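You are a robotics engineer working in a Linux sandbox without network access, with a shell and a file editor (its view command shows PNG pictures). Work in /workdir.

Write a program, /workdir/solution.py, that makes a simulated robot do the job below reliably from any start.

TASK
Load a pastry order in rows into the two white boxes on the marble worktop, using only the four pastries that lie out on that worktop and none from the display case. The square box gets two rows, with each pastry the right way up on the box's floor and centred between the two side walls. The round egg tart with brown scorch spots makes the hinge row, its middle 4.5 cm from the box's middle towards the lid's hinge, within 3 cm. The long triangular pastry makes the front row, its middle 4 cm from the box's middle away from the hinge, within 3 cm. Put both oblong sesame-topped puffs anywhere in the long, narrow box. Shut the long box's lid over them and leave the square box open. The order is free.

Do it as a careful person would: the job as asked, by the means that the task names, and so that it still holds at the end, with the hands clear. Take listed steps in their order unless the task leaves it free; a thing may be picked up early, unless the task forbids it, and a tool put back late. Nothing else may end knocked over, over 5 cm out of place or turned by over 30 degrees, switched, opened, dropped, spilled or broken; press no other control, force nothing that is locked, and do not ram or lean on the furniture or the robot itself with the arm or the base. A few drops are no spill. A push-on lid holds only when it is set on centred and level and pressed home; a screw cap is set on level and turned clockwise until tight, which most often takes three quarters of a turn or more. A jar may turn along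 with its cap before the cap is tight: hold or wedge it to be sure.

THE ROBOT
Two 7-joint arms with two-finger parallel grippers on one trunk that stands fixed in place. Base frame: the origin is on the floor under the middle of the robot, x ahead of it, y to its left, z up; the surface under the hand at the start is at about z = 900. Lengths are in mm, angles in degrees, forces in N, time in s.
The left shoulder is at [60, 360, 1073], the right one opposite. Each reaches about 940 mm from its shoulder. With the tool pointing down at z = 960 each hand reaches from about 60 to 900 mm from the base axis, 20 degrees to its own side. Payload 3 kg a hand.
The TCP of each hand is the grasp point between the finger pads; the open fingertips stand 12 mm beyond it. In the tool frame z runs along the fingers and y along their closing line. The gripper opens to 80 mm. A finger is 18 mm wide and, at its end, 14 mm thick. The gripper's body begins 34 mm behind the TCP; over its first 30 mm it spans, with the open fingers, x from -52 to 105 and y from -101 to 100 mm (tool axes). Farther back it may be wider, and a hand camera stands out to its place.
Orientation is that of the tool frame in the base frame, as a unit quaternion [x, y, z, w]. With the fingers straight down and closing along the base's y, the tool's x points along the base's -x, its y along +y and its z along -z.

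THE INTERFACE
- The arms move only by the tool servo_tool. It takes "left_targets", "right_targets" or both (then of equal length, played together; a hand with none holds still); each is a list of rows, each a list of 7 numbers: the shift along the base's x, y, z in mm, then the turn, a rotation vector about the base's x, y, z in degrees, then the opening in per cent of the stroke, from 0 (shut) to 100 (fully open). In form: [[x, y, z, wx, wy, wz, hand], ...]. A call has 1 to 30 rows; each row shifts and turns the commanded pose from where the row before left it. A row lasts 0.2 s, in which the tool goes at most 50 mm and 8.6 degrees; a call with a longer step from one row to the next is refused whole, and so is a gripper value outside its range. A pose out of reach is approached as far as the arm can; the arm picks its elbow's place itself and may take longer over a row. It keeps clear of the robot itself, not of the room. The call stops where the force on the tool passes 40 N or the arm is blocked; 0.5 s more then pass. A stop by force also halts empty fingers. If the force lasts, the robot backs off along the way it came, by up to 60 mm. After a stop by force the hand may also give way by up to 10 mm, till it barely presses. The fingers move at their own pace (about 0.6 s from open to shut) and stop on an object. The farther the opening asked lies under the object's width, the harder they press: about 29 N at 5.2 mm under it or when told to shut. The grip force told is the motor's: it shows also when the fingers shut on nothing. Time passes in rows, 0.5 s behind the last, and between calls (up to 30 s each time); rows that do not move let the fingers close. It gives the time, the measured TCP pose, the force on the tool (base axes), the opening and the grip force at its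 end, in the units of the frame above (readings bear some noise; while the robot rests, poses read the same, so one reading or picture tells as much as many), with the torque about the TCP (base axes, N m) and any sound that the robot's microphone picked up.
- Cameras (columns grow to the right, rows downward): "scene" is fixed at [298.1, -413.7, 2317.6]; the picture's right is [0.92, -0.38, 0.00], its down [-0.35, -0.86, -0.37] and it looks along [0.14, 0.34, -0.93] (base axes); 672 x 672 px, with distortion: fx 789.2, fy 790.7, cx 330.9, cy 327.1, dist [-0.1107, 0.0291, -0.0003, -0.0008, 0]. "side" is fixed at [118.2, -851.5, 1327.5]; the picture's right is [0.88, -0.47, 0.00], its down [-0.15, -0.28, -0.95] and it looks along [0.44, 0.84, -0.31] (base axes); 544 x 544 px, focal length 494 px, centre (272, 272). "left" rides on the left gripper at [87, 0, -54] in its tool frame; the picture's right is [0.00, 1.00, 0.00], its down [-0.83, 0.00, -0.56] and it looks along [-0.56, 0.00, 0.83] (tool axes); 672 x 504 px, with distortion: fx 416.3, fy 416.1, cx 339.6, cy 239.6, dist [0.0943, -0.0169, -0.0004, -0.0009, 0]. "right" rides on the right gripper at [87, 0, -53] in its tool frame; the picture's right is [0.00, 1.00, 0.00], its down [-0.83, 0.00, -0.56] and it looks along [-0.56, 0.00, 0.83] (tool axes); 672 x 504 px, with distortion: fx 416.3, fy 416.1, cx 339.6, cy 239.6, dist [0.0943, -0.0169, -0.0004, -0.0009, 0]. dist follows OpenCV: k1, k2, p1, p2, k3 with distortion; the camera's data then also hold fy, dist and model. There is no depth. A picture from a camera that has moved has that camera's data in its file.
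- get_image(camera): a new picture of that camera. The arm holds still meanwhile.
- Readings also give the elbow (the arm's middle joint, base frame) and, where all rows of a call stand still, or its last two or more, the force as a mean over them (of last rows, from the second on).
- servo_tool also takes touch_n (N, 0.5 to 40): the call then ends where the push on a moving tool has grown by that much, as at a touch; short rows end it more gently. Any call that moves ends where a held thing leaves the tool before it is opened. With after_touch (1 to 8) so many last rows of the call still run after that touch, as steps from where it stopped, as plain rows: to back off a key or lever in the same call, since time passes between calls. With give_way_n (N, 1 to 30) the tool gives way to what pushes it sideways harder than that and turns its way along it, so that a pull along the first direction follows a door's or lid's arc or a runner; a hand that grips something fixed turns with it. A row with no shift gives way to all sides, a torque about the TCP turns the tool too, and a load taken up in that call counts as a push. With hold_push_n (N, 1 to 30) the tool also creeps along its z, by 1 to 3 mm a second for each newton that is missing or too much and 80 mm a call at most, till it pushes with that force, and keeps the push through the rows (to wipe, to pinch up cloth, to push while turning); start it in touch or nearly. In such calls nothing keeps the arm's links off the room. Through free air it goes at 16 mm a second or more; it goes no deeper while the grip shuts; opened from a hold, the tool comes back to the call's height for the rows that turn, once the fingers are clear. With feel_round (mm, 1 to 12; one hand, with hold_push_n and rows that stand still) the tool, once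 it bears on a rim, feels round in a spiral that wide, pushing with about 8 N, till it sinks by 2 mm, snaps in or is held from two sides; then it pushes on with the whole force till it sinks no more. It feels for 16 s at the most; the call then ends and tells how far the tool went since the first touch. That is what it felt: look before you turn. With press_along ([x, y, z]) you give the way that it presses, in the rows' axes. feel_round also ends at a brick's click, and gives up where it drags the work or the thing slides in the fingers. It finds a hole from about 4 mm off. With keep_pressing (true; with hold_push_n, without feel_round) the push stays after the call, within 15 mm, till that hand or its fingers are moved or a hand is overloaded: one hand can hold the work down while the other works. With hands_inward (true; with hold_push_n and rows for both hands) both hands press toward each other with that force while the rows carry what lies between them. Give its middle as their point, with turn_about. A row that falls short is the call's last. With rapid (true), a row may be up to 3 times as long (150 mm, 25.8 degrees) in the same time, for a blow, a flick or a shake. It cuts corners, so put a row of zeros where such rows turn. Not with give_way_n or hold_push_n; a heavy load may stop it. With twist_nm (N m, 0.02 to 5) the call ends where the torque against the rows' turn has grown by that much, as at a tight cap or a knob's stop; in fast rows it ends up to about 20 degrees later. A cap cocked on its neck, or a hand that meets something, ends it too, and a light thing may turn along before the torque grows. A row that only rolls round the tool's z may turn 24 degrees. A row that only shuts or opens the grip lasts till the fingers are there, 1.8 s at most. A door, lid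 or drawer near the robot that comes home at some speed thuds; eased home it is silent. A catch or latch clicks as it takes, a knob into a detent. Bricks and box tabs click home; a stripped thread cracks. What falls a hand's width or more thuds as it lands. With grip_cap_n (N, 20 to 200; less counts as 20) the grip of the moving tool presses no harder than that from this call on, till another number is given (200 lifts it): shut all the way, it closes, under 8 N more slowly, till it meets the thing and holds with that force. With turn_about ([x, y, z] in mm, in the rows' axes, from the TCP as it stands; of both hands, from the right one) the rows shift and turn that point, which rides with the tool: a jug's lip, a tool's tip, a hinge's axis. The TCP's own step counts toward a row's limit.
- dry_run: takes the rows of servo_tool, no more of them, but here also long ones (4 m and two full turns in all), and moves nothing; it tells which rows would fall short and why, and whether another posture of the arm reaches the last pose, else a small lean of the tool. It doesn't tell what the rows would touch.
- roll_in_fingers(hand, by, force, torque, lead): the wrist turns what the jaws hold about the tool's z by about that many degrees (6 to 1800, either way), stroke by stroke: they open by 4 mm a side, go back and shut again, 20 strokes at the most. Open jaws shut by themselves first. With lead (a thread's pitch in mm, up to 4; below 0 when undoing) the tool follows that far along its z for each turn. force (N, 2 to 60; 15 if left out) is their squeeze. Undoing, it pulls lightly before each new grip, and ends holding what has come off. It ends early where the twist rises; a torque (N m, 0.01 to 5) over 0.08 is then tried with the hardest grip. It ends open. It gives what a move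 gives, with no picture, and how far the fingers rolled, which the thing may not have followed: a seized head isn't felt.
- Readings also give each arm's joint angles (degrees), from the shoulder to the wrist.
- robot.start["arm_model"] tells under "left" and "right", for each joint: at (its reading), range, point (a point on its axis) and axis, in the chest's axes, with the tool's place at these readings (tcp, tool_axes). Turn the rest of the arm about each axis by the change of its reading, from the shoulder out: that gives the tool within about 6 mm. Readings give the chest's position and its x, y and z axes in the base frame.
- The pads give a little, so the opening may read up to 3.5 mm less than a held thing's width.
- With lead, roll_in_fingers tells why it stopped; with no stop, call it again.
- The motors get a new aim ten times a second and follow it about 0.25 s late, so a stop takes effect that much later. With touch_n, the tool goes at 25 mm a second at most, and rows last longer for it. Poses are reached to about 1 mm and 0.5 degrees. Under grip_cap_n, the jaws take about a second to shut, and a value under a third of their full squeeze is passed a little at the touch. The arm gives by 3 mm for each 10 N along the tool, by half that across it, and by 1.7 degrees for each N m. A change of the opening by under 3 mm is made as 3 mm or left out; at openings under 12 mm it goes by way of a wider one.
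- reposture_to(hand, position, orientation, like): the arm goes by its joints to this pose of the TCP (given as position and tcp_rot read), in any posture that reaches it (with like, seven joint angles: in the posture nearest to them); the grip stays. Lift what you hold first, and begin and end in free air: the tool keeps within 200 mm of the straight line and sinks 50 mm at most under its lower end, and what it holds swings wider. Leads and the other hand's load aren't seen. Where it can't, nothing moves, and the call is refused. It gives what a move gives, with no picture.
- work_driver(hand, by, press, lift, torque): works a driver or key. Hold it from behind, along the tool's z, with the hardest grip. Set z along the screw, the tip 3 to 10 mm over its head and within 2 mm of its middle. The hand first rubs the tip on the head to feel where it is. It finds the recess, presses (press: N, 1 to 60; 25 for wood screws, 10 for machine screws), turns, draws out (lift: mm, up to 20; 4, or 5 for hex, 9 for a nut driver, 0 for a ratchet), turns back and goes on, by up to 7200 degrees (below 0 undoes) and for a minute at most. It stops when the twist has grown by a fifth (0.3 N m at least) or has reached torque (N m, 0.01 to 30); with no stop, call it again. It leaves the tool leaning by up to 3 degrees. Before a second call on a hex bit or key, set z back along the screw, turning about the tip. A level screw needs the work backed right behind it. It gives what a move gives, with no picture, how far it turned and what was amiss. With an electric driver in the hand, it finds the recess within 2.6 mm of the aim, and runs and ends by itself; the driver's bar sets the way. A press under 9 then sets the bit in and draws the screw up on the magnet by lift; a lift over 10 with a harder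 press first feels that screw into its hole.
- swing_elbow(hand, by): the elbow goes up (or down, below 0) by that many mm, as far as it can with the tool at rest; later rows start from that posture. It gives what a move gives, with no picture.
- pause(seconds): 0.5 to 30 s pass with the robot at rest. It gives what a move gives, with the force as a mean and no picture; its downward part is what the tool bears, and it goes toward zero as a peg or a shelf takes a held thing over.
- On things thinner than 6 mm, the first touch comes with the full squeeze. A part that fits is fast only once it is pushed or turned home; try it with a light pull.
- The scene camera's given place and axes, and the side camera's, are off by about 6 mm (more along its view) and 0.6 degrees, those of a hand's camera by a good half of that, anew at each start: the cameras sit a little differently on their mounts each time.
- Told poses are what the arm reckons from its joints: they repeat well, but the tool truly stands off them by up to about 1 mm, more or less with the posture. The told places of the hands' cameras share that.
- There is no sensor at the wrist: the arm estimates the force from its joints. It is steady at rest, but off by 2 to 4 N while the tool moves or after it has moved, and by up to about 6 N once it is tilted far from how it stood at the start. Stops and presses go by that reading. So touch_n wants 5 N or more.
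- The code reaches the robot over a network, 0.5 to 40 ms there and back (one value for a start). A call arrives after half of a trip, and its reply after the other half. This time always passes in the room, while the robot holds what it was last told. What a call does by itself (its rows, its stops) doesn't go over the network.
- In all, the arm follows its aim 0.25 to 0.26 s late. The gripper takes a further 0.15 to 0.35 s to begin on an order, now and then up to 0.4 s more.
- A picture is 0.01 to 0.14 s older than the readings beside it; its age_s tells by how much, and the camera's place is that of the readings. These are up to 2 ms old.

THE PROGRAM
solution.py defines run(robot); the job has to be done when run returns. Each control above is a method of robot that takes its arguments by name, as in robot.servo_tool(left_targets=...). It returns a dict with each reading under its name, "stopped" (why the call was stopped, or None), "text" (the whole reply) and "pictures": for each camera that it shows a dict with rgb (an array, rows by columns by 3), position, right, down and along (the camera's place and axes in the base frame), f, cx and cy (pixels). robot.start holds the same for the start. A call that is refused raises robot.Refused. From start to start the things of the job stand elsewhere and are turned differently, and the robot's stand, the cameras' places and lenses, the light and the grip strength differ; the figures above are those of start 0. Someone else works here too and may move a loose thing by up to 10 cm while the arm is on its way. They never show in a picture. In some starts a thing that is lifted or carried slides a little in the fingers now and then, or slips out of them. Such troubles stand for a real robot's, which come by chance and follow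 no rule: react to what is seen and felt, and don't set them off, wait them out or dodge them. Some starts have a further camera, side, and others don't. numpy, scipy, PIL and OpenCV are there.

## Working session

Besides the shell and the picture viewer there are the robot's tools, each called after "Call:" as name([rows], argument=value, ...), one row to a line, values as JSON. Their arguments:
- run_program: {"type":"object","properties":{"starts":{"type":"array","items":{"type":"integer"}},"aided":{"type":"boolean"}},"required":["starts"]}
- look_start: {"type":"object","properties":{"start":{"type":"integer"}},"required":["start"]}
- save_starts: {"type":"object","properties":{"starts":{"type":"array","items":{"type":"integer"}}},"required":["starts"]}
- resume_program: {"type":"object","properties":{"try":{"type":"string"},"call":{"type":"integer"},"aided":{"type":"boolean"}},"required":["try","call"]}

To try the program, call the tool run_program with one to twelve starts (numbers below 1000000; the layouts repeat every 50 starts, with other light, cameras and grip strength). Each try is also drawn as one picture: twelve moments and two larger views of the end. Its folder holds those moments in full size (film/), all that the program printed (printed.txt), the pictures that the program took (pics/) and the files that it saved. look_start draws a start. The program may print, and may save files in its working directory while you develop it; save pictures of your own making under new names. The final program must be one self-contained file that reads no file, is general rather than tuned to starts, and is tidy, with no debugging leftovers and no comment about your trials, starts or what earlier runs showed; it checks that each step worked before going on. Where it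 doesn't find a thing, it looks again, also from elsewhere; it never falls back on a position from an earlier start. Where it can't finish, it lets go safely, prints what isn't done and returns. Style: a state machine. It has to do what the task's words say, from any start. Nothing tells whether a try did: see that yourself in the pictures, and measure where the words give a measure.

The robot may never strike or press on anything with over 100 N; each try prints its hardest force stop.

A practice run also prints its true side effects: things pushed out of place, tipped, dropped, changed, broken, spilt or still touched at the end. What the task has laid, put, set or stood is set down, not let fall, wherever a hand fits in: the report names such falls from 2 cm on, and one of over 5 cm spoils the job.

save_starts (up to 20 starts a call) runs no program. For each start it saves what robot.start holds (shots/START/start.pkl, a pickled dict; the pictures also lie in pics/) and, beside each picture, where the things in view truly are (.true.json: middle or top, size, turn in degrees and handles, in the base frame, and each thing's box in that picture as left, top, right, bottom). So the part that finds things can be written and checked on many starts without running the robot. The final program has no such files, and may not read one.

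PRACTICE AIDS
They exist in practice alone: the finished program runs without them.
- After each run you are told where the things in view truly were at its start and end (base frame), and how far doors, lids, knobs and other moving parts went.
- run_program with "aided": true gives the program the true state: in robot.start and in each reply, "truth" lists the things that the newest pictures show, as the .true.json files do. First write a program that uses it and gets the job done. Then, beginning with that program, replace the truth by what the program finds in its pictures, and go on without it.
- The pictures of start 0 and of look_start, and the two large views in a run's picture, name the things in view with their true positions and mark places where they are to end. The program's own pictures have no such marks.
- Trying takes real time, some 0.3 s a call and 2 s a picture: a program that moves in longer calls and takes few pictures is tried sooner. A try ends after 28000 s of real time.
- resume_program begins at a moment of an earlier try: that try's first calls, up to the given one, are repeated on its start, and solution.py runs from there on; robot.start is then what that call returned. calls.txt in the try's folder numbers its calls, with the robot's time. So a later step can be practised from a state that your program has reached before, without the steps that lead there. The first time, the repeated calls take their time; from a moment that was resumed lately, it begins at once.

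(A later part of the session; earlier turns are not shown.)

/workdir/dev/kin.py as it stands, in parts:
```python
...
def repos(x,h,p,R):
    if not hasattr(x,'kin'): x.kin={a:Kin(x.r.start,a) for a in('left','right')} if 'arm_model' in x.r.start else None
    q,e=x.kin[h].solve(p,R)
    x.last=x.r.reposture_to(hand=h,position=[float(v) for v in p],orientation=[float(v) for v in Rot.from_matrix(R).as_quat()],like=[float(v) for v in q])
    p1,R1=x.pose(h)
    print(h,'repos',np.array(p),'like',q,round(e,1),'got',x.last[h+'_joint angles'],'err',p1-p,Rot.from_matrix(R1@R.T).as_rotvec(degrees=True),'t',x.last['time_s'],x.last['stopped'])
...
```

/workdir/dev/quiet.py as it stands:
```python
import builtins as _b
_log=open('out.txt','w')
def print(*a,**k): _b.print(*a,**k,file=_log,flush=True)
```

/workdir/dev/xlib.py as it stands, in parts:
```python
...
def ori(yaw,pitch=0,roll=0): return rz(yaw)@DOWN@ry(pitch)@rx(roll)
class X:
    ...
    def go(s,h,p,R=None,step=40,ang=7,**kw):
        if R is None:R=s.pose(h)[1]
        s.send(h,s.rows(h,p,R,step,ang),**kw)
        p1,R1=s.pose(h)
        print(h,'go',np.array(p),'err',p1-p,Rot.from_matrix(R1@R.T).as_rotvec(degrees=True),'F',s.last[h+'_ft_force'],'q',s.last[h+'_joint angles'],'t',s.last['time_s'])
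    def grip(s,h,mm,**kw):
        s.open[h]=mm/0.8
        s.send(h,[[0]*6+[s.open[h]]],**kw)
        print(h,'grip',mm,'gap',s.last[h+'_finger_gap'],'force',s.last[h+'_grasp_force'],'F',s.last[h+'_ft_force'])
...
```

Call:
run_program(starts=[0,50], aided=true)

```text
start 0: the program ran to its end; ended at 430 s after 213 calls; force stops 0; side effects: curry puff broken; picture: runs/006_start0/film.png
truly, at the start (base frame, mm): portuguese egg tart middle [656.0, 321.0, 915.0], turned -117.0 degrees; four-tart box top [636.0, 88.0, 901.0], turned -86.0 degrees; curry puff middle [471.0, 408.0, 918.0], turned -86.0 degrees; sesame pork puff middle [664.0, -48.0, 919.0], turned -162.0 degrees; long puff box top [705.0, -308.0, 901.0], turned -86.0 degrees; sesame pork puff middle [474.0, -285.0, 919.0], turned -87.0 degrees; long puff box lid middle [762.0, -304.0, 1008.0], turned to 98.0 degrees (shut 0.0, open 115.0); four-tart box lid middle [767.0, 97.0, 1038.0], turned to 115.0 degrees (shut 0.0, open 115.0); four-tart box middle [636.0, 88.0, 925.0], turned -86.0 degrees; long puff box middle [705.0, -308.0, 926.0], turned -86.0 degrees
truly, at the end (base frame, mm): portuguese egg tart middle [656.0, 321.0, 915.0], turned -115.0 degrees; four-tart box top [636.0, 88.0, 901.0], turned -86.0 degrees; curry puff middle [471.0, 409.0, 918.0], turned -86.0 degrees; sesame pork puff middle [664.0, -48.0, 919.0], turned -162.0 degrees; long puff box top [705.0, -308.0, 901.0], turned -86.0 degrees; sesame pork puff middle [472.0, -280.0, 919.0], turned -88.0 degrees; long puff box lid middle [762.0, -304.0, 1008.0], turned to 98.0 degrees (shut 0.0, open 115.0); long puff box middle [705.0, -308.0, 926.0], turned -86.0 degrees; tongs middle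 [676.0, -536.0, 915.0], turned 4.0 degrees
truly, parts that move: long puff box lid turns from 0 (shut) to 115 (open) degrees: 98 at the start, 98 to 98 on the way, 98 at the end; four-tart box lid turns from 0 (shut) to 115 (open) degrees: 115 at the start, 115 to 115 on the way, 115 at the end

start 50: the program ran to its end; ended at 431 s after 213 calls; force stops 0; side effects: pork puff broken; picture: runs/006_start50/film.png
truly, at the start (base frame, mm): portuguese egg tart middle [656.0, 321.0, 915.0], turned -117.0 degrees; four-tart box top [636.0, 88.0, 901.0], turned -86.0 degrees; curry puff middle [471.0, 408.0, 918.0], turned -86.0 degrees; sesame pork puff middle [664.0, -48.0, 919.0], turned -163.0 degrees; long puff box top [704.0, -308.0, 901.0], turned -86.0 degrees; sesame pork puff middle [473.0, -285.0, 919.0], turned -87.0 degrees; long puff box lid middle [762.0, -304.0, 1008.0], turned to 98.0 degrees (shut 0.0, open 115.0); four-tart box lid middle [767.0, 97.0, 1038.0], turned to 115.0 degrees (shut 0.0, open 115.0); four-tart box middle [636.0, 88.0, 925.0], turned -86.0 degrees; long puff box middle [704.0, -308.0, 926.0], turned -86.0 degrees; tongs middle [676.0, -536.0, 915.0], turned 4.0 degrees
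truly, at the end (base frame, mm): portuguese egg tart middle [655.0, 323.0, 915.0], turned -117.0 degrees; four-tart box top [636.0, 88.0, 901.0], turned -86.0 degrees; curry puff middle [472.0, 408.0, 918.0], turned -86.0 degrees; sesame pork puff middle [664.0, -48.0, 919.0], turned -163.0 degrees; long puff box top [704.0, -308.0, 901.0], turned -86.0 degrees; sesame pork puff middle [471.0, -281.0, 919.0], turned -89.0 degrees; long puff box lid middle [762.0, -304.0, 1008.0], turned to 98.0 degrees (shut 0.0, open 115.0); long puff box middle [704.0, -308.0, 926.0], turned -86.0 degrees; tongs middle [676.0, -536.0, 915.0], turned 4.0 degrees; four-tart box middle [636.0, 88.0, 925.0], turned -86.0 degrees
truly, parts that move: long puff box lid turns from 0 (shut) to 115 (open) degrees: 98 at the start, 98 to 98 on the way, 98 at the end; four-tart box lid turns from 0 (shut) to 115 (open) degrees: 115 at the start, 115 to 115 on the way, 115 at the end
```

```bash
cd /workdir; for d in $(ls -d runs/* | tail -2); do echo $d; grep -v ' go \|repos\|grip 80\|right grip 62' $d/out.txt | cut -c1-100 | sed 's/ F \[.*//; s/portuguese egg//; s/pork puff//' ; done
```

```text
runs/006_start0
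   T sesame  [474.0, -285.0, 919.0] -87.0 0 [900.0, 938.0] [88.0, 48.0, 38.0]
   T sesame  [474.0, -285.0, 919.0] -87.0 0 [900.0, 938.0] [88.0, 48.0, 38.0]
STOPPED stopped in row 1 (right hand): the held thing left the tool; the commanded pose is now the m
right grip 45 gap 38.1 force 8.3
    [(45.4, 0.7), (44.8, 0.1), (45.1, 0.2), (45.1, 1.0)]
    up 44.8 0.1
   T sesame  [474.0, -284.0, 919.0] -89.0 0 [900.0, 938.0] [88.0, 48.0, 38.0]
STOPPED stopped in row 1 (right hand): the held thing left the tool; the commanded pose is now the m
right grip 44 gap 37.4 force 8.7
    [(43.8, 1.0), (43.8, 1.0), (43.8, 0.8), (43.8, 0.8)]
    up 43.8 0.5
   T sesame  [473.0, -282.0, 931.0] -88.0 10 [904.0, 959.0] [88.0, 48.0, 38.0]
STOPPED stopped in row 1 (right hand): the held thing left the tool; the commanded pose is now the m
right grip 43 gap 36.5 force 9.0
    [(42.9, 0.7), (42.9, 1.1), (42.9, 1.1), (42.9, 1.1)]
    up 42.9 0.7
   T sesame  [474.0, -282.0, 926.0] -88.0 12 [897.0, 955.0] [88.0, 48.0, 38.0]
STOPPED stopped in row 1 (right hand): the held thing left the tool; the commanded pose is now the m
right grip 42 gap 40.6 force 2.4
    [(40.6, 2.2), (40.6, 2.4), (40.6, 2.4), (40.6, 1.8)]
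    up 40.6 1.7
   T sesame  [471.0, -282.0, 934.0] -89.0 1 [913.0, 954.0] [88.0, 48.0, 38.0]
STOPPED stopped in row 1 (right hand): the held thing left the tool; the commanded pose is now the m
right grip 41 gap 35.2 force 9.9
    [(41.3, 1.0), (41.3, 1.5), (41.3, 1.1), (41.3, 0.7)]
    up 41.3 1.2
   T sesame  [471.0, -282.0, 933.0] -89.0 1 [913.0, 954.0] [88.0, 48.0, 38.0]
STOPPED stopped in row 1 (right hand): the held thing left the tool; the commanded pose is now the m
right grip 40 gap 38.4 force 3.6
    [(38.4, 2.8), (38.4, 2.5), (38.4, 2.0), (38.4, 2.3)]
    up 38.4 2.6
   T sesame  [472.0, -281.0, 935.0] -89.0 0 [915.0, 954.0] [88.0, 48.0, 38.0]
   T  tart [656.0, 321.0, 915.0] -117.0 0 [900.0, 931.0] [72.0, 72.0, 31.0]
   T  tart [656.0, 321.0, 915.0] -117.0 0 [900.0, 931.0] [72.0, 72.0, 31.0]
STOPPED stopped in row 1 (left hand): the held thing left the tool; the commanded pose is now the me
left grip 68 gap 66.9 force 1.6
    [(66.9, 1.3), (66.9, 1.3), (66.9, 1.1), (66.9, 1.1)]
    up 66.9 1.0
   T  tart [656.0, 321.0, 930.0] -116.0 0 [914.0, 945.0] [72.0, 72.0, 31.0]
STOPPED stopped in row 1 (left hand): the held thing left the tool; the commanded pose is now the me
left grip 66 gap 63.7 force 3.3
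    [(66.9, 0.6), (60.5, 12.5), (66.2, 1.8), (66.2, 1.2)]
    up 66.2 1.5
   T  tart [656.0, 321.0, 931.0] -116.0 0 [915.0, 946.0] [72.0, 72.0, 31.0]
STOPPED stopped in row 1 (left hand): the held thing left the tool; the commanded pose is now the me
left grip 65 gap 62.4 force 3.9
    [(65.3, 7.5), (65.3, 1.3), (65.3, 2.3), (65.3, 1.4)]
    up 65.3 1.1
   T  tart [656.0, 321.0, 930.0] -116.0 0 [915.0, 946.0] [72.0, 72.0, 31.0]
STOPPED stopped in row 1 (left hand): the held thing left the tool; the commanded pose is now the me
left grip 64 gap 61.8 force 3.4
    [(64.6, 7.5), (64.0, 1.3), (63.7, 2.2), (64.3, 1.4)]
    up 64.3 1.5
   T  tart [656.0, 321.0, 930.0] -116.0 0 [915.0, 946.0] [72.0, 72.0, 31.0]
STOPPED stopped in row 1 (left hand): the held thing left the tool; the commanded pose is now the me
left grip 63 gap 61.1 force 3.8
    [(62.7, 4.4), (63.0, 1.5), (63.4, 1.6), (63.4, 2.0)]
    up 63.4 1.5
   T  tart [655.0, 321.0, 930.0] -115.0 0 [915.0, 946.0] [72.0, 72.0, 31.0]
   T curry puff [471.0, 408.0, 918.0] -86.0 0 [900.0, 936.0] [155.0, 76.0, 36.0]
   T curry puff [471.0, 408.0, 918.0] -86.0 0 [900.0, 936.0] [155.0, 76.0, 36.0]
STOPPED stopped in row 1 (left hand): the held thing left the tool; the commanded pose is now the me
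left grip 70 gap 62.7 force 6.3
    [(70.4, 2.3), (62.1, 4.9), (70.1, 1.3), (70.1, 1.1)]
    up 70.1 1.1
   T curry puff [471.0, 407.0, 931.0] -85.0 10 [899.0, 964.0] [155.0, 76.0, 36.0]
STOPPED stopped in row 1 (left hand): the held thing left the tool; the commanded pose is now the me
left grip 68 gap 61.1 force 7.7
    [(67.5, 1.1), (67.5, 1.6), (67.5, 1.8), (67.5, 1.3)]
    up 67.5 1.8
   T curry puff [471.0, 408.0, 933.0] -85.0 0 [914.0, 952.0] [155.0, 76.0, 36.0]
STOPPED stopped in row 1 (left hand): the held thing left the tool; the commanded pose is now the me
left grip 66 gap 59.8 force 9.9
    [(65.9, 2.9), (66.6, 0.7), (66.2, 1.7), (66.2, 1.6)]
    up 66.6 2.0
   T curry puff [471.0, 409.0, 932.0] -86.0 0 [914.0, 951.0] [155.0, 76.0, 36.0]
STOPPED stopped in row 1 (left hand): the held thing left the tool; the commanded pose is now the me
left grip 64 gap 62.4 force 4.3
    [(65.9, 2.2), (57.0, 8.9), (63.4, 1.3), (63.7, 2.2)]
    up 63.7 2.2
   T curry puff [472.0, 408.0, 930.0] -85.0 2 [911.0, 950.0] [155.0, 76.0, 36.0]
STOPPED stopped in row 1 (left hand): the held thing left the tool; the commanded pose is now the me
left grip 62 gap 55.7 force 9.6
    [(62.4, 2.2), (62.4, 2.0), (62.4, 1.5), (62.4, 2.2)]
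    up 62.4 2.2
   T curry puff [471.0, 409.0, 933.0] -85.0 1 [913.0, 952.0] [155.0, 76.0, 36.0]
runs/006_start50
   T sesame  [473.0, -285.0, 919.0] -87.0 0 [900.0, 938.0] [88.0, 48.0, 38.0]
   T sesame  [473.0, -285.0, 919.0] -87.0 0 [900.0, 938.0] [88.0, 48.0, 38.0]
STOPPED stopped in row 1 (right hand): the held thing left the tool; the commanded pose is now the m
right grip 45 gap 43.9 force 0.5
    [(43.9, 0.9), (43.9, 1.0), (43.9, 0.8), (43.9, 1.6)]
    up 43.6 0.2
   T sesame  [474.0, -284.0, 927.0] -88.0 14 [897.0, 958.0] [88.0, 48.0, 38.0]
STOPPED stopped in row 1 (right hand): the held thing left the tool; the commanded pose is now the m
right grip 44 gap 43.9 force 1.1
    [(43.9, 1.3), (43.9, 1.4), (43.9, 1.1), (43.9, 1.6)]
    up 43.9 0.1
   T sesame  [474.0, -282.0, 929.0] -88.0 18 [896.0, 963.0] [88.0, 48.0, 38.0]
STOPPED stopped in row 1 (right hand): the held thing left the tool; the commanded pose is now the m
right grip 43 gap 42.2 force 2.1
    [(42.2, 1.9), (42.2, 1.9), (42.2, 2.2), (42.2, 1.3)]
    up 42.2 2.1
   T sesame  [473.0, -283.0, 934.0] -89.0 0 [914.0, 953.0] [88.0, 48.0, 38.0]
STOPPED stopped in row 1 (right hand): the held thing left the tool; the commanded pose is now the m
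right grip 42 gap 39.9 force 3.3
    [(41.2, 1.4), (41.9, 0.0), (42.2, 1.0), (42.2, 1.2)]
    up 42.2 0.1
   T sesame  [474.0, -283.0, 919.0] -87.0 0 [900.0, 938.0] [88.0, 48.0, 38.0]
STOPPED stopped in row 1 (right hand): the held thing left the tool; the commanded pose is now the m
right grip 41 gap 40.3 force 2.1
    [(40.3, 1.6), (40.3, 2.0), (40.3, 2.5), (40.3, 2.3)]
    up 40.3 2.3
   T sesame  [472.0, -282.0, 934.0] -88.0 0 [915.0, 954.0] [88.0, 48.0, 38.0]
STOPPED stopped in row 1 (right hand): the held thing left the tool; the commanded pose is now the m
right grip 40 gap 33.3 force 13.8
    [(40.6, 1.3), (39.3, 2.1), (40.3, 0.5), (40.3, 0.4)]
    up 40.3 1.3
   T sesame  [470.0, -281.0, 933.0] -89.0 0 [914.0, 953.0] [88.0, 48.0, 38.0]
   T  tart [656.0, 321.0, 915.0] -117.0 0 [900.0, 931.0] [72.0, 72.0, 31.0]
   T  tart [656.0, 321.0, 915.0] -117.0 0 [900.0, 931.0] [72.0, 72.0, 31.0]
STOPPED stopped in row 1 (left hand): the held thing left the tool; the commanded pose is now the me
left grip 68 gap 66.3 force 2.1
    [(66.3, 1.5), (66.3, 1.6), (66.3, 2.2), (66.3, 1.3)]
    up 66.3 1.4
   T  tart [657.0, 321.0, 930.0] -117.0 0 [915.0, 945.0] [72.0, 72.0, 31.0]
STOPPED stopped in row 1 (left hand): the held thing left the tool; the commanded pose is now the me
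left grip 66 gap 63.7 force 2.1
    [(66.0, 8.2), (66.0, 0.5), (66.3, 2.0), (66.3, 1.4)]
    up 66.3 1.3
   T  tart [657.0, 321.0, 930.0] -117.0 0 [915.0, 946.0] [72.0, 72.0, 31.0]
STOPPED stopped in row 1 (left hand): the held thing left the tool; the commanded pose is now the me
left grip 65 gap 58.4 force 13.7
    [(65.0, 1.8), (65.0, 1.9), (65.0, 2.3), (65.0, 1.7)]
    up 65.0 2.4
   T  tart [656.0, 321.0, 930.0] -117.0 0 [915.0, 945.0] [72.0, 72.0, 31.0]
STOPPED stopped in row 1 (left hand): the held thing left the tool; the commanded pose is now the me
left grip 64 gap 61.7 force 3.8
    [(64.4, 11.0), (63.4, 2.8), (63.4, 2.7), (63.4, 2.9)]
    up 63.4 2.1
   T  tart [655.0, 321.0, 930.0] -117.0 0 [915.0, 945.0] [72.0, 72.0, 31.0]
STOPPED stopped in row 1 (left hand): the held thing left the tool; the commanded pose is now the me
left grip 63 gap 63.0 force 2.3
    [(63.0, 2.9), (63.0, 2.7), (63.0, 2.8), (63.0, 2.7)]
    up 63.0 2.5
   T  tart [655.0, 322.0, 929.0] -117.0 0 [914.0, 945.0] [72.0, 72.0, 31.0]
   T curry puff [471.0, 408.0, 918.0] -86.0 0 [900.0, 936.0] [155.0, 76.0, 36.0]
   T curry puff [471.0, 408.0, 918.0] -86.0 0 [900.0, 936.0] [155.0, 76.0, 36.0]
STOPPED stopped in row 1 (left hand): the held thing left the tool; the commanded pose is now the me
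left grip 70 gap 66.7 force 2.4
    [(70.3, 1.5), (70.3, 0.8), (70.3, 0.7), (70.3, 1.3)]
    up 70.3 1.2
   T curry puff [471.0, 409.0, 932.0] -86.0 11 [899.0, 965.0] [155.0, 76.0, 36.0]
STOPPED stopped in row 1 (left hand): the held thing left the tool; the commanded pose is now the me
left grip 68 gap 65.7 force 3.0
    [(69.0, 2.0), (67.7, 2.2), (67.7, 1.9), (67.7, 1.8)]
    up 67.7 2.3
   T curry puff [472.0, 408.0, 933.0] -85.0 1 [914.0, 952.0] [155.0, 76.0, 36.0]
left grip 66 gap 66.3 force 2.4
    [(66.3, 2.4), (66.3, 2.4), (66.3, 2.6), (66.3, 3.0)]
    up 66.3 2.4
   T curry puff [472.0, 407.0, 932.0] -86.0 1 [913.0, 951.0] [155.0, 76.0, 36.0]
STOPPED stopped in row 1 (left hand): the held thing left the tool; the commanded pose is now the me
left grip 64 gap 56.8 force 12.4
    [(64.0, 2.6), (64.0, 2.1), (64.0, 2.2), (64.0, 2.3)]
    up 64.0 2.2
   T curry puff [471.0, 408.0, 932.0] -86.0 1 [913.0, 950.0] [155.0, 76.0, 36.0]
STOPPED stopped in row 1 (left hand): the held thing left the tool; the commanded pose is now the me
left grip 62 gap 61.1 force 1.5
    [(61.7, 3.2), (61.7, 3.6), (61.7, 3.0), (61.7, 3.3)]
    up 61.7 3.5
   T curry puff [471.0, 408.0, 932.0] -85.0 1 [913.0, 951.0] [155.0, 76.0, 36.0]
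```

```bash
cd /workdir
cat > dev/x5.py <<'E'
def U(a): return np.array([np.cos(np.radians(a)),np.sin(np.radians(a)),0])
Z=np.array([0,0,1.])
def find(x,h,name,near,quiet=False):
    r=x.r.get_image(camera=h)
    t=min([t for t in r['truth'] if name in t['name'] and 'top' not in t],key=lambda t:np.linalg.norm(np.array(t['centre'][:2])-near[:2]))
    if not quiet: print('   T',t['name'],t['centre'],t.get('yaw'),t.get('tilt'),t.get('foot_top_z'),t.get('size'))
    return np.array(t['centre'][:2]+[0]),t.get('yaw')
def run(robot):
    x=X(robot)
    r=robot.dry_run(left_targets=[[0,0,-10,0,0,0,100]]);print(r)
    h,name,c,yaw,op,z='left','tart',(656,321,0),0,80,920
    c=np.array(c,float);R=ori(yaw)
    repos(x,h,c+Z*1180,R)
    x.go(h,c+Z*1010,R);c,y=find(x,h,name,c)
    x.go(h,c+Z*965,R);c,y=find(x,h,name,c)
    x.go(h,c+Z*z,R,step=10,touch_n=5)
    g0=robot.get_image(camera=h)['pictures'][h]['rgb'][:,:,2]
    T=g0[440:490,60:115].copy()
    def gap():
        r=robot.get_image(camera=h);g=r['pictures'][h]['rgb'][:,:,2]
        m=cv2.matchTemplate(np.ascontiguousarray(g[440:490,40:260]),T,cv2.TM_CCOEFF_NORMED)[0];k=int(np.clip(m.argmax(),1,len(m)-2))
        k=k+0.5*(m[k-1]-m[k+1])/(m[k-1]-2*m[k]+m[k+1])
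        return round(float(80-2*(k-20)/5.5),1),r['pictures'][h]['age_s']
    def rd(r): return (r['time_s'],r[h+'_finger_gap'],r[h+'_grasp_force'],(r['stopped'] or '')[8:60])
    def film(n,dt):
        out=[]
        for i in range(n): out.append(gap()[0]);time.sleep(dt)
        print('    film',out,rd(robot.pause(seconds=0.5)))
    def send(gs,dz=0,**kw):
        r=robot.servo_tool(left_targets=[[0,0,dz*(-1)**i,0,0,0,g/0.8] for i,g in enumerate(gs)],**kw);print('send',gs,dz,kw,rd(r))
    for rep in range(2):
        send([67],1.5);film(14,0.04);send([80],-1.5);send([80])
    for rep in range(3):
        send([75]);send(list(np.arange(74.5,66.9,-0.5).round(1).tolist()));film(5,0.1);send([80])
    for rep in range(3):
        send([67],grip_cap_n=20);film(5,0.1);send([80])
    send([80],grip_cap_n=200)
    x.last=robot.pause(seconds=0.5)
    x.go(h,c+Z*1000,R)
    for g in (79,78,77,76,75,74,73,72,71,70,68.6,67,65,62,59,56): send([g])
    send([80]);send([67],1.5);film(8,0.04)
E
cat dev/quiet.py dev/xlib.py dev/kin.py dev/x5.py > solution.py
```

```text
(no output)
```

Call:
run_program(starts=[0], aided=true)

```text
start 0: the program ran to its end; ended at 76 s after 125 calls; force stops 0; side effects: none; picture: runs/007_start0/film.png
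truly, at the start (base frame, mm): portuguese egg tart middle [656.0, 321.0, 915.0], turned -117.0 degrees; four-tart box top [636.0, 88.0, 901.0], turned -86.0 degrees; curry puff middle [471.0, 408.0, 918.0], turned -86.0 degrees; sesame pork puff middle [664.0, -48.0, 919.0], turned -162.0 degrees; long puff box top [705.0, -308.0, 901.0], turned -86.0 degrees; sesame pork puff middle [474.0, -285.0, 919.0], turned -87.0 degrees; long puff box lid middle [762.0, -304.0, 1008.0], turned to 98.0 degrees (shut 0.0, open 115.0); four-tart box lid middle [767.0, 97.0, 1038.0], turned to 115.0 degrees (shut 0.0, open 115.0); four-tart box middle [636.0, 88.0, 925.0], turned -86.0 degrees; long puff box middle [705.0, -308.0, 926.0], turned -86.0 degrees
truly, at the end (base frame, mm): portuguese egg tart middle [657.0, 321.0, 915.0], turned -117.0 degrees; four-tart box top [636.0, 88.0, 901.0], turned -86.0 degrees; curry puff middle [471.0, 408.0, 918.0], turned -86.0 degrees; sesame pork puff middle [664.0, -48.0, 919.0], turned -162.0 degrees; long puff box top [705.0, -308.0, 901.0], turned -86.0 degrees; sesame pork puff middle [474.0, -285.0, 919.0], turned -87.0 degrees; long puff box lid middle [762.0, -304.0, 1008.0], turned to 98.0 degrees (shut 0.0, open 115.0); four-tart box middle [636.0, 88.0, 925.0], turned -86.0 degrees; four-tart box lid middle [767.0, 97.0, 1038.0], turned to 115.0 degrees (shut 0.0, open 115.0); deep steel pan middle [636.0, 364.0, 713.0], turned -86.0 degrees; long puff box middle [705.0, -308.0, 926.0], turned -86.0 degrees; tea bag sachet middle [685.0, 708.0, 910.0], turned -86.0 degrees; tea bag sachet middle [760.0, 713.0, 910.0], turned -84.0 degrees
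truly, parts that move: long puff box lid turns from 0 (shut) to 115 (open) degrees: 98 at the start, 98 to 98 on the way, 98 at the end; four-tart box lid turns from 0 (shut) to 115 (open) degrees: 115 at the start, 115 to 115 on the way, 115 at the end
```

```bash
cd /workdir; for d in $(ls -d runs/* | tail -1); do echo $d; grep -v ' go \|repos' $d/out.txt | cut -c1-260 ; done
```

```text
runs/007_start0
{'stopped': None, 'text': 'every row is in reach', 'every row is in reach': '', 'truth': [{'name': 'portuguese egg tart', 'centre': [656.0, 321.0, 915.0], 'size': [72.0, 72.0, 31.0], 'yaw': -117.0, 'tilt': 0, 'foot_top_z': [900.0, 931.0]}, {'name': 'four-tart 
   T portuguese egg tart [656.0, 321.0, 915.0] -117.0 0 [900.0, 931.0] [72.0, 72.0, 31.0]
   T portuguese egg tart [656.0, 321.0, 915.0] -117.0 0 [900.0, 931.0] [72.0, 72.0, 31.0]
send [67] 1.5 {} (8.5, 65.6, 2.3, 'in row 1 (left hand): the held thing left the tool; ')
    film [65.6, 65.5, 65.5, 65.5, 65.4, 65.4, 65.4, 65.4, 65.4, 65.4, 65.4, 65.4, 65.4, 65.4] (10.2, 65.6, 1.0, '')
send [80] -1.5 {} (11.4, 79.4, 0.1, '')
send [80] 0 {} (12.2, 79.4, 0.1, '')
send [67] 1.5 {} (13.2, 65.0, 2.4, 'in row 1 (left hand): the held thing left the tool; ')
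    film [65.1, 64.9, 64.9, 64.8, 64.8, 64.8, 64.7, 64.7, 67.4, 67.9, 67.9, 68.0, 68.1, 68.2] (15.0, 59.8, 7.6, '')
send [80] -1.5 {} (15.7, 79.4, 0.0, '')
send [80] 0 {} (16.4, 79.4, 0.0, '')
send [75] 0 {} (17.5, 74.6, 0.1, '')
send [74.5, 74.0, 73.5, 73.0, 72.5, 72.0, 71.5, 71.0, 70.5, 70.0, 69.5, 69.0, 68.5, 68.0, 67.5, 67.0] 0 {} (22.9, 67.8, 1.2, '')
    film [67.6, 67.6, 67.4, 67.0, 67.0] (24.5, 67.2, 0.8, '')
send [80] 0 {} (25.6, 80.0, 0.2, '')
send [75] 0 {} (26.7, 74.9, 0.1, '')
send [74.5, 74.0, 73.5, 73.0, 72.5, 72.0, 71.5, 71.0, 70.5, 70.0, 69.5, 69.0, 68.5, 68.0, 67.5, 67.0] 0 {} (31.3, 67.8, 1.0, '')
    film [67.6, 67.6, 67.0, 66.7, 67.0] (32.9, 67.2, 0.9, '')
send [80] 0 {} (34.0, 80.0, 0.1, '')
send [75] 0 {} (35.1, 74.9, 0.0, '')
send [74.5, 74.0, 73.5, 73.0, 72.5, 72.0, 71.5, 71.0, 70.5, 70.0, 69.5, 69.0, 68.5, 68.0, 67.5, 67.0] 0 {} (39.8, 67.2, 1.7, '')
    film [67.0, 67.0, 67.0, 67.0, 67.0] (41.3, 66.9, 1.1, '')
send [80] 0 {} (42.4, 80.0, 0.0, '')
send [67] 0 {'grip_cap_n': 20} (43.7, 65.0, 2.5, 'in row 1 (left hand): the held thing left the tool; ')
    film [65.0, 64.8, 64.7, 64.7, 64.7] (45.3, 66.6, 1.1, '')
send [80] 0 {} (46.4, 79.7, 0.0, '')
send [67] 0 {'grip_cap_n': 20} (47.6, 60.5, 8.7, 'in row 1 (left hand): the held thing left the tool; ')
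    film [60.7, 60.8, 66.8, 66.8, 67.0] (49.2, 67.2, 0.5, '')
send [80] 0 {} (50.3, 80.0, 0.0, '')
send [67] 0 {'grip_cap_n': 20} (51.5, 65.0, 2.4, 'in row 1 (left hand): the held thing left the tool; ')
    film [65.0, 64.8, 64.7, 64.7, 64.7] (53.1, 66.6, 1.4, '')
send [80] 0 {} (54.0, 79.7, 0.1, '')
send [80] 0 {'grip_cap_n': 200} (54.7, 79.7, 0.0, '')
send [79] 0 {} (57.4, 79.7, 0.1, '')
send [78] 0 {} (58.1, 79.7, 0.1, '')
send [77] 0 {} (59.3, 76.8, 0.1, '')
send [76] 0 {} (60.0, 76.8, 0.1, '')
send [75] 0 {} (60.7, 76.8, 0.0, '')
send [74] 0 {} (62.0, 73.6, 0.1, '')
send [73] 0 {} (62.7, 73.6, 0.2, '')
send [72] 0 {} (63.4, 73.6, 0.1, '')
send [71] 0 {} (64.6, 70.7, 0.0, '')
send [70] 0 {} (65.3, 70.7, 0.1, '')
send [68.6] 0 {} (66.5, 67.8, 0.2, '')
send [67] 0 {} (67.2, 67.8, 0.1, '')
send [65] 0 {} (68.5, 64.6, 0.1, '')
send [62] 0 {} (69.7, 61.8, 0.0, '')
send [59] 0 {} (70.9, 58.6, 0.0, '')
send [56] 0 {} (72.1, 55.7, 0.1, '')
send [80] 0 {} (73.2, 79.7, 0.1, '')
send [67] 1.5 {} (74.5, 66.6, 0.1, '')
    film [66.6, 66.6, 66.6, 66.6, 66.6, 66.6, 66.6, 66.6] (75.9, 66.6, 0.0, '')
```

```bash
cd /workdir; python3 - <<'E'
s=open('dev/x5.py').read()
s=s[:s.index('def run')]
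open('dev/xf.py','w').write(s)
E
cat > dev/x6.py <<'E'
def run(robot):
    x=X(robot)
    for h,name,c,yaw,op,w,end,z in [('right','sesame',(474,-285,0),93,62,52,41,920),('left','tart',(656,321,0),0,80,75,64,920),('left','curry',(471,408,0),-86,80,75.5,66,919)]:
        c=np.array(c,float);R=ori(yaw)
        repos(x,h,c+Z*1180,R)
        x.go(h,c+Z*1010,R);c,y=find(x,h,name,c,True)
        if name=='sesame': R=ori(y+180)
        x.grip(h,op)
        x.go(h,c+Z*965,R);c,y=find(x,h,name,c)
        x.go(h,c+Z*z,R,step=10,touch_n=5)
        def send(gs):
            r=robot.servo_tool(**{h+'_targets':[[0,0,0,0,0,0,float(g)/0.8] for g in gs]});x.last=r
            return f"{gs[-1]:.1f}:{r[h+'_finger_gap']}/{r[h+'_grasp_force']}"+('!'+r['stopped'][15:17] if r['stopped'] else '')
        for ph,st in ((0,0.5),(1,0.5),(2,0.3)):
            print('steps',' '.join(send([g]) for g in np.arange(w+ph,end-0.01,-st)));send([op])
        for ph,st in ((0,0.5),(0.7,0.5),(1.4,0.5),(0,0.35),(0.7,0.35),(1.4,0.35)):
            send([w+ph]);gs=np.arange(end,w+ph-1.5,st)[::-1];t=x.last['time_s']
            print('ramp',ph,st,send(gs[-30:]),round(x.last['time_s']-t,1),[send([end]) for _ in range(3)]);send([op])
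        x.go(h,c+Z*1180,R)
E
cat dev/quiet.py dev/xlib.py dev/kin.py dev/xf.py dev/x6.py > solution.py
```

```text
(no output)
```

Call:
run_program(starts=[0,50], aided=true)

```text
start 0: the program ran to its end; ended at 592 s after 406 calls; force stops 0; side effects: none; picture: runs/008_start0/film.png
truly, at the start (base frame, mm): portuguese egg tart middle [656.0, 321.0, 915.0], turned -117.0 degrees; four-tart box top [636.0, 88.0, 901.0], turned -86.0 degrees; curry puff middle [471.0, 408.0, 918.0], turned -86.0 degrees; sesame pork puff middle [664.0, -48.0, 919.0], turned -162.0 degrees; long puff box top [705.0, -308.0, 901.0], turned -86.0 degrees; sesame pork puff middle [474.0, -285.0, 919.0], turned -87.0 degrees; long puff box lid middle [762.0, -304.0, 1008.0], turned to 98.0 degrees (shut 0.0, open 115.0); four-tart box lid middle [767.0, 97.0, 1038.0], turned to 115.0 degrees (shut 0.0, open 115.0); four-tart box middle [636.0, 88.0, 925.0], turned -86.0 degrees; long puff box middle [705.0, -308.0, 926.0], turned -86.0 degrees
truly, at the end (base frame, mm): portuguese egg tart middle [656.0, 320.0, 915.0], turned -124.0 degrees; four-tart box top [636.0, 88.0, 901.0], turned -86.0 degrees; curry puff middle [469.0, 407.0, 918.0], turned -85.0 degrees; sesame pork puff middle [664.0, -48.0, 919.0], turned -162.0 degrees; long puff box top [705.0, -308.0, 901.0], turned -86.0 degrees; sesame pork puff middle [473.0, -282.0, 919.0], turned -89.0 degrees; long puff box lid middle [762.0, -304.0, 1008.0], turned to 98.0 degrees (shut 0.0, open 115.0); long puff box middle [705.0, -308.0, 926.0], turned -86.0 degrees; tongs middle [676.0, -536.0, 915.0], turned 4.0 degrees; four-tart box middle [636.0, 88.0, 925.0], turned -86.0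 degrees
truly, parts that move: long puff box lid turns from 0 (shut) to 115 (open) degrees: 98 at the start, 98 to 98 on the way, 98 at the end; four-tart box lid turns from 0 (shut) to 115 (open) degrees: 115 at the start, 115 to 115 on the way, 115 at the end

start 50: the program ran to its end; ended at 641 s after 406 calls; force stops 0; side effects: pork puff broken; picture: runs/008_start50/film.png
truly, at the start (base frame, mm): portuguese egg tart middle [656.0, 321.0, 915.0], turned -117.0 degrees; four-tart box top [636.0, 88.0, 901.0], turned -86.0 degrees; curry puff middle [471.0, 408.0, 918.0], turned -86.0 degrees; sesame pork puff middle [664.0, -48.0, 919.0], turned -163.0 degrees; long puff box top [704.0, -308.0, 901.0], turned -86.0 degrees; sesame pork puff middle [473.0, -285.0, 919.0], turned -87.0 degrees; long puff box lid middle [762.0, -304.0, 1008.0], turned to 98.0 degrees (shut 0.0, open 115.0); four-tart box lid middle [767.0, 97.0, 1038.0], turned to 115.0 degrees (shut 0.0, open 115.0); four-tart box middle [636.0, 88.0, 925.0], turned -86.0 degrees; long puff box middle [704.0, -308.0, 926.0], turned -86.0 degrees; tongs middle [676.0, -536.0, 915.0], turned 4.0 degrees
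truly, at the end (base frame, mm): portuguese egg tart middle [656.0, 321.0, 915.0], turned -118.0 degrees; four-tart box top [636.0, 88.0, 901.0], turned -86.0 degrees; curry puff middle [472.0, 408.0, 918.0], turned -85.0 degrees; sesame pork puff middle [664.0, -48.0, 919.0], turned -163.0 degrees; long puff box top [704.0, -308.0, 901.0], turned -86.0 degrees; sesame pork puff middle [473.0, -280.0, 919.0], turned -89.0 degrees; long puff box lid middle [762.0, -304.0, 1008.0], turned to 98.0 degrees (shut 0.0, open 115.0); long puff box middle [704.0, -308.0, 926.0], turned -86.0 degrees; tongs middle [676.0, -536.0, 915.0], turned 4.0 degrees; four-tart box middle [636.0, 88.0, 925.0], turned -86.0 degrees
truly, parts that move: long puff box lid turns from 0 (shut) to 115 (open) degrees: 98 at the start, 98 to 98 on the way, 98 at the end; four-tart box lid turns from 0 (shut) to 115 (open) degrees: 115 at the start, 115 to 115 on the way, 115 at the end
```

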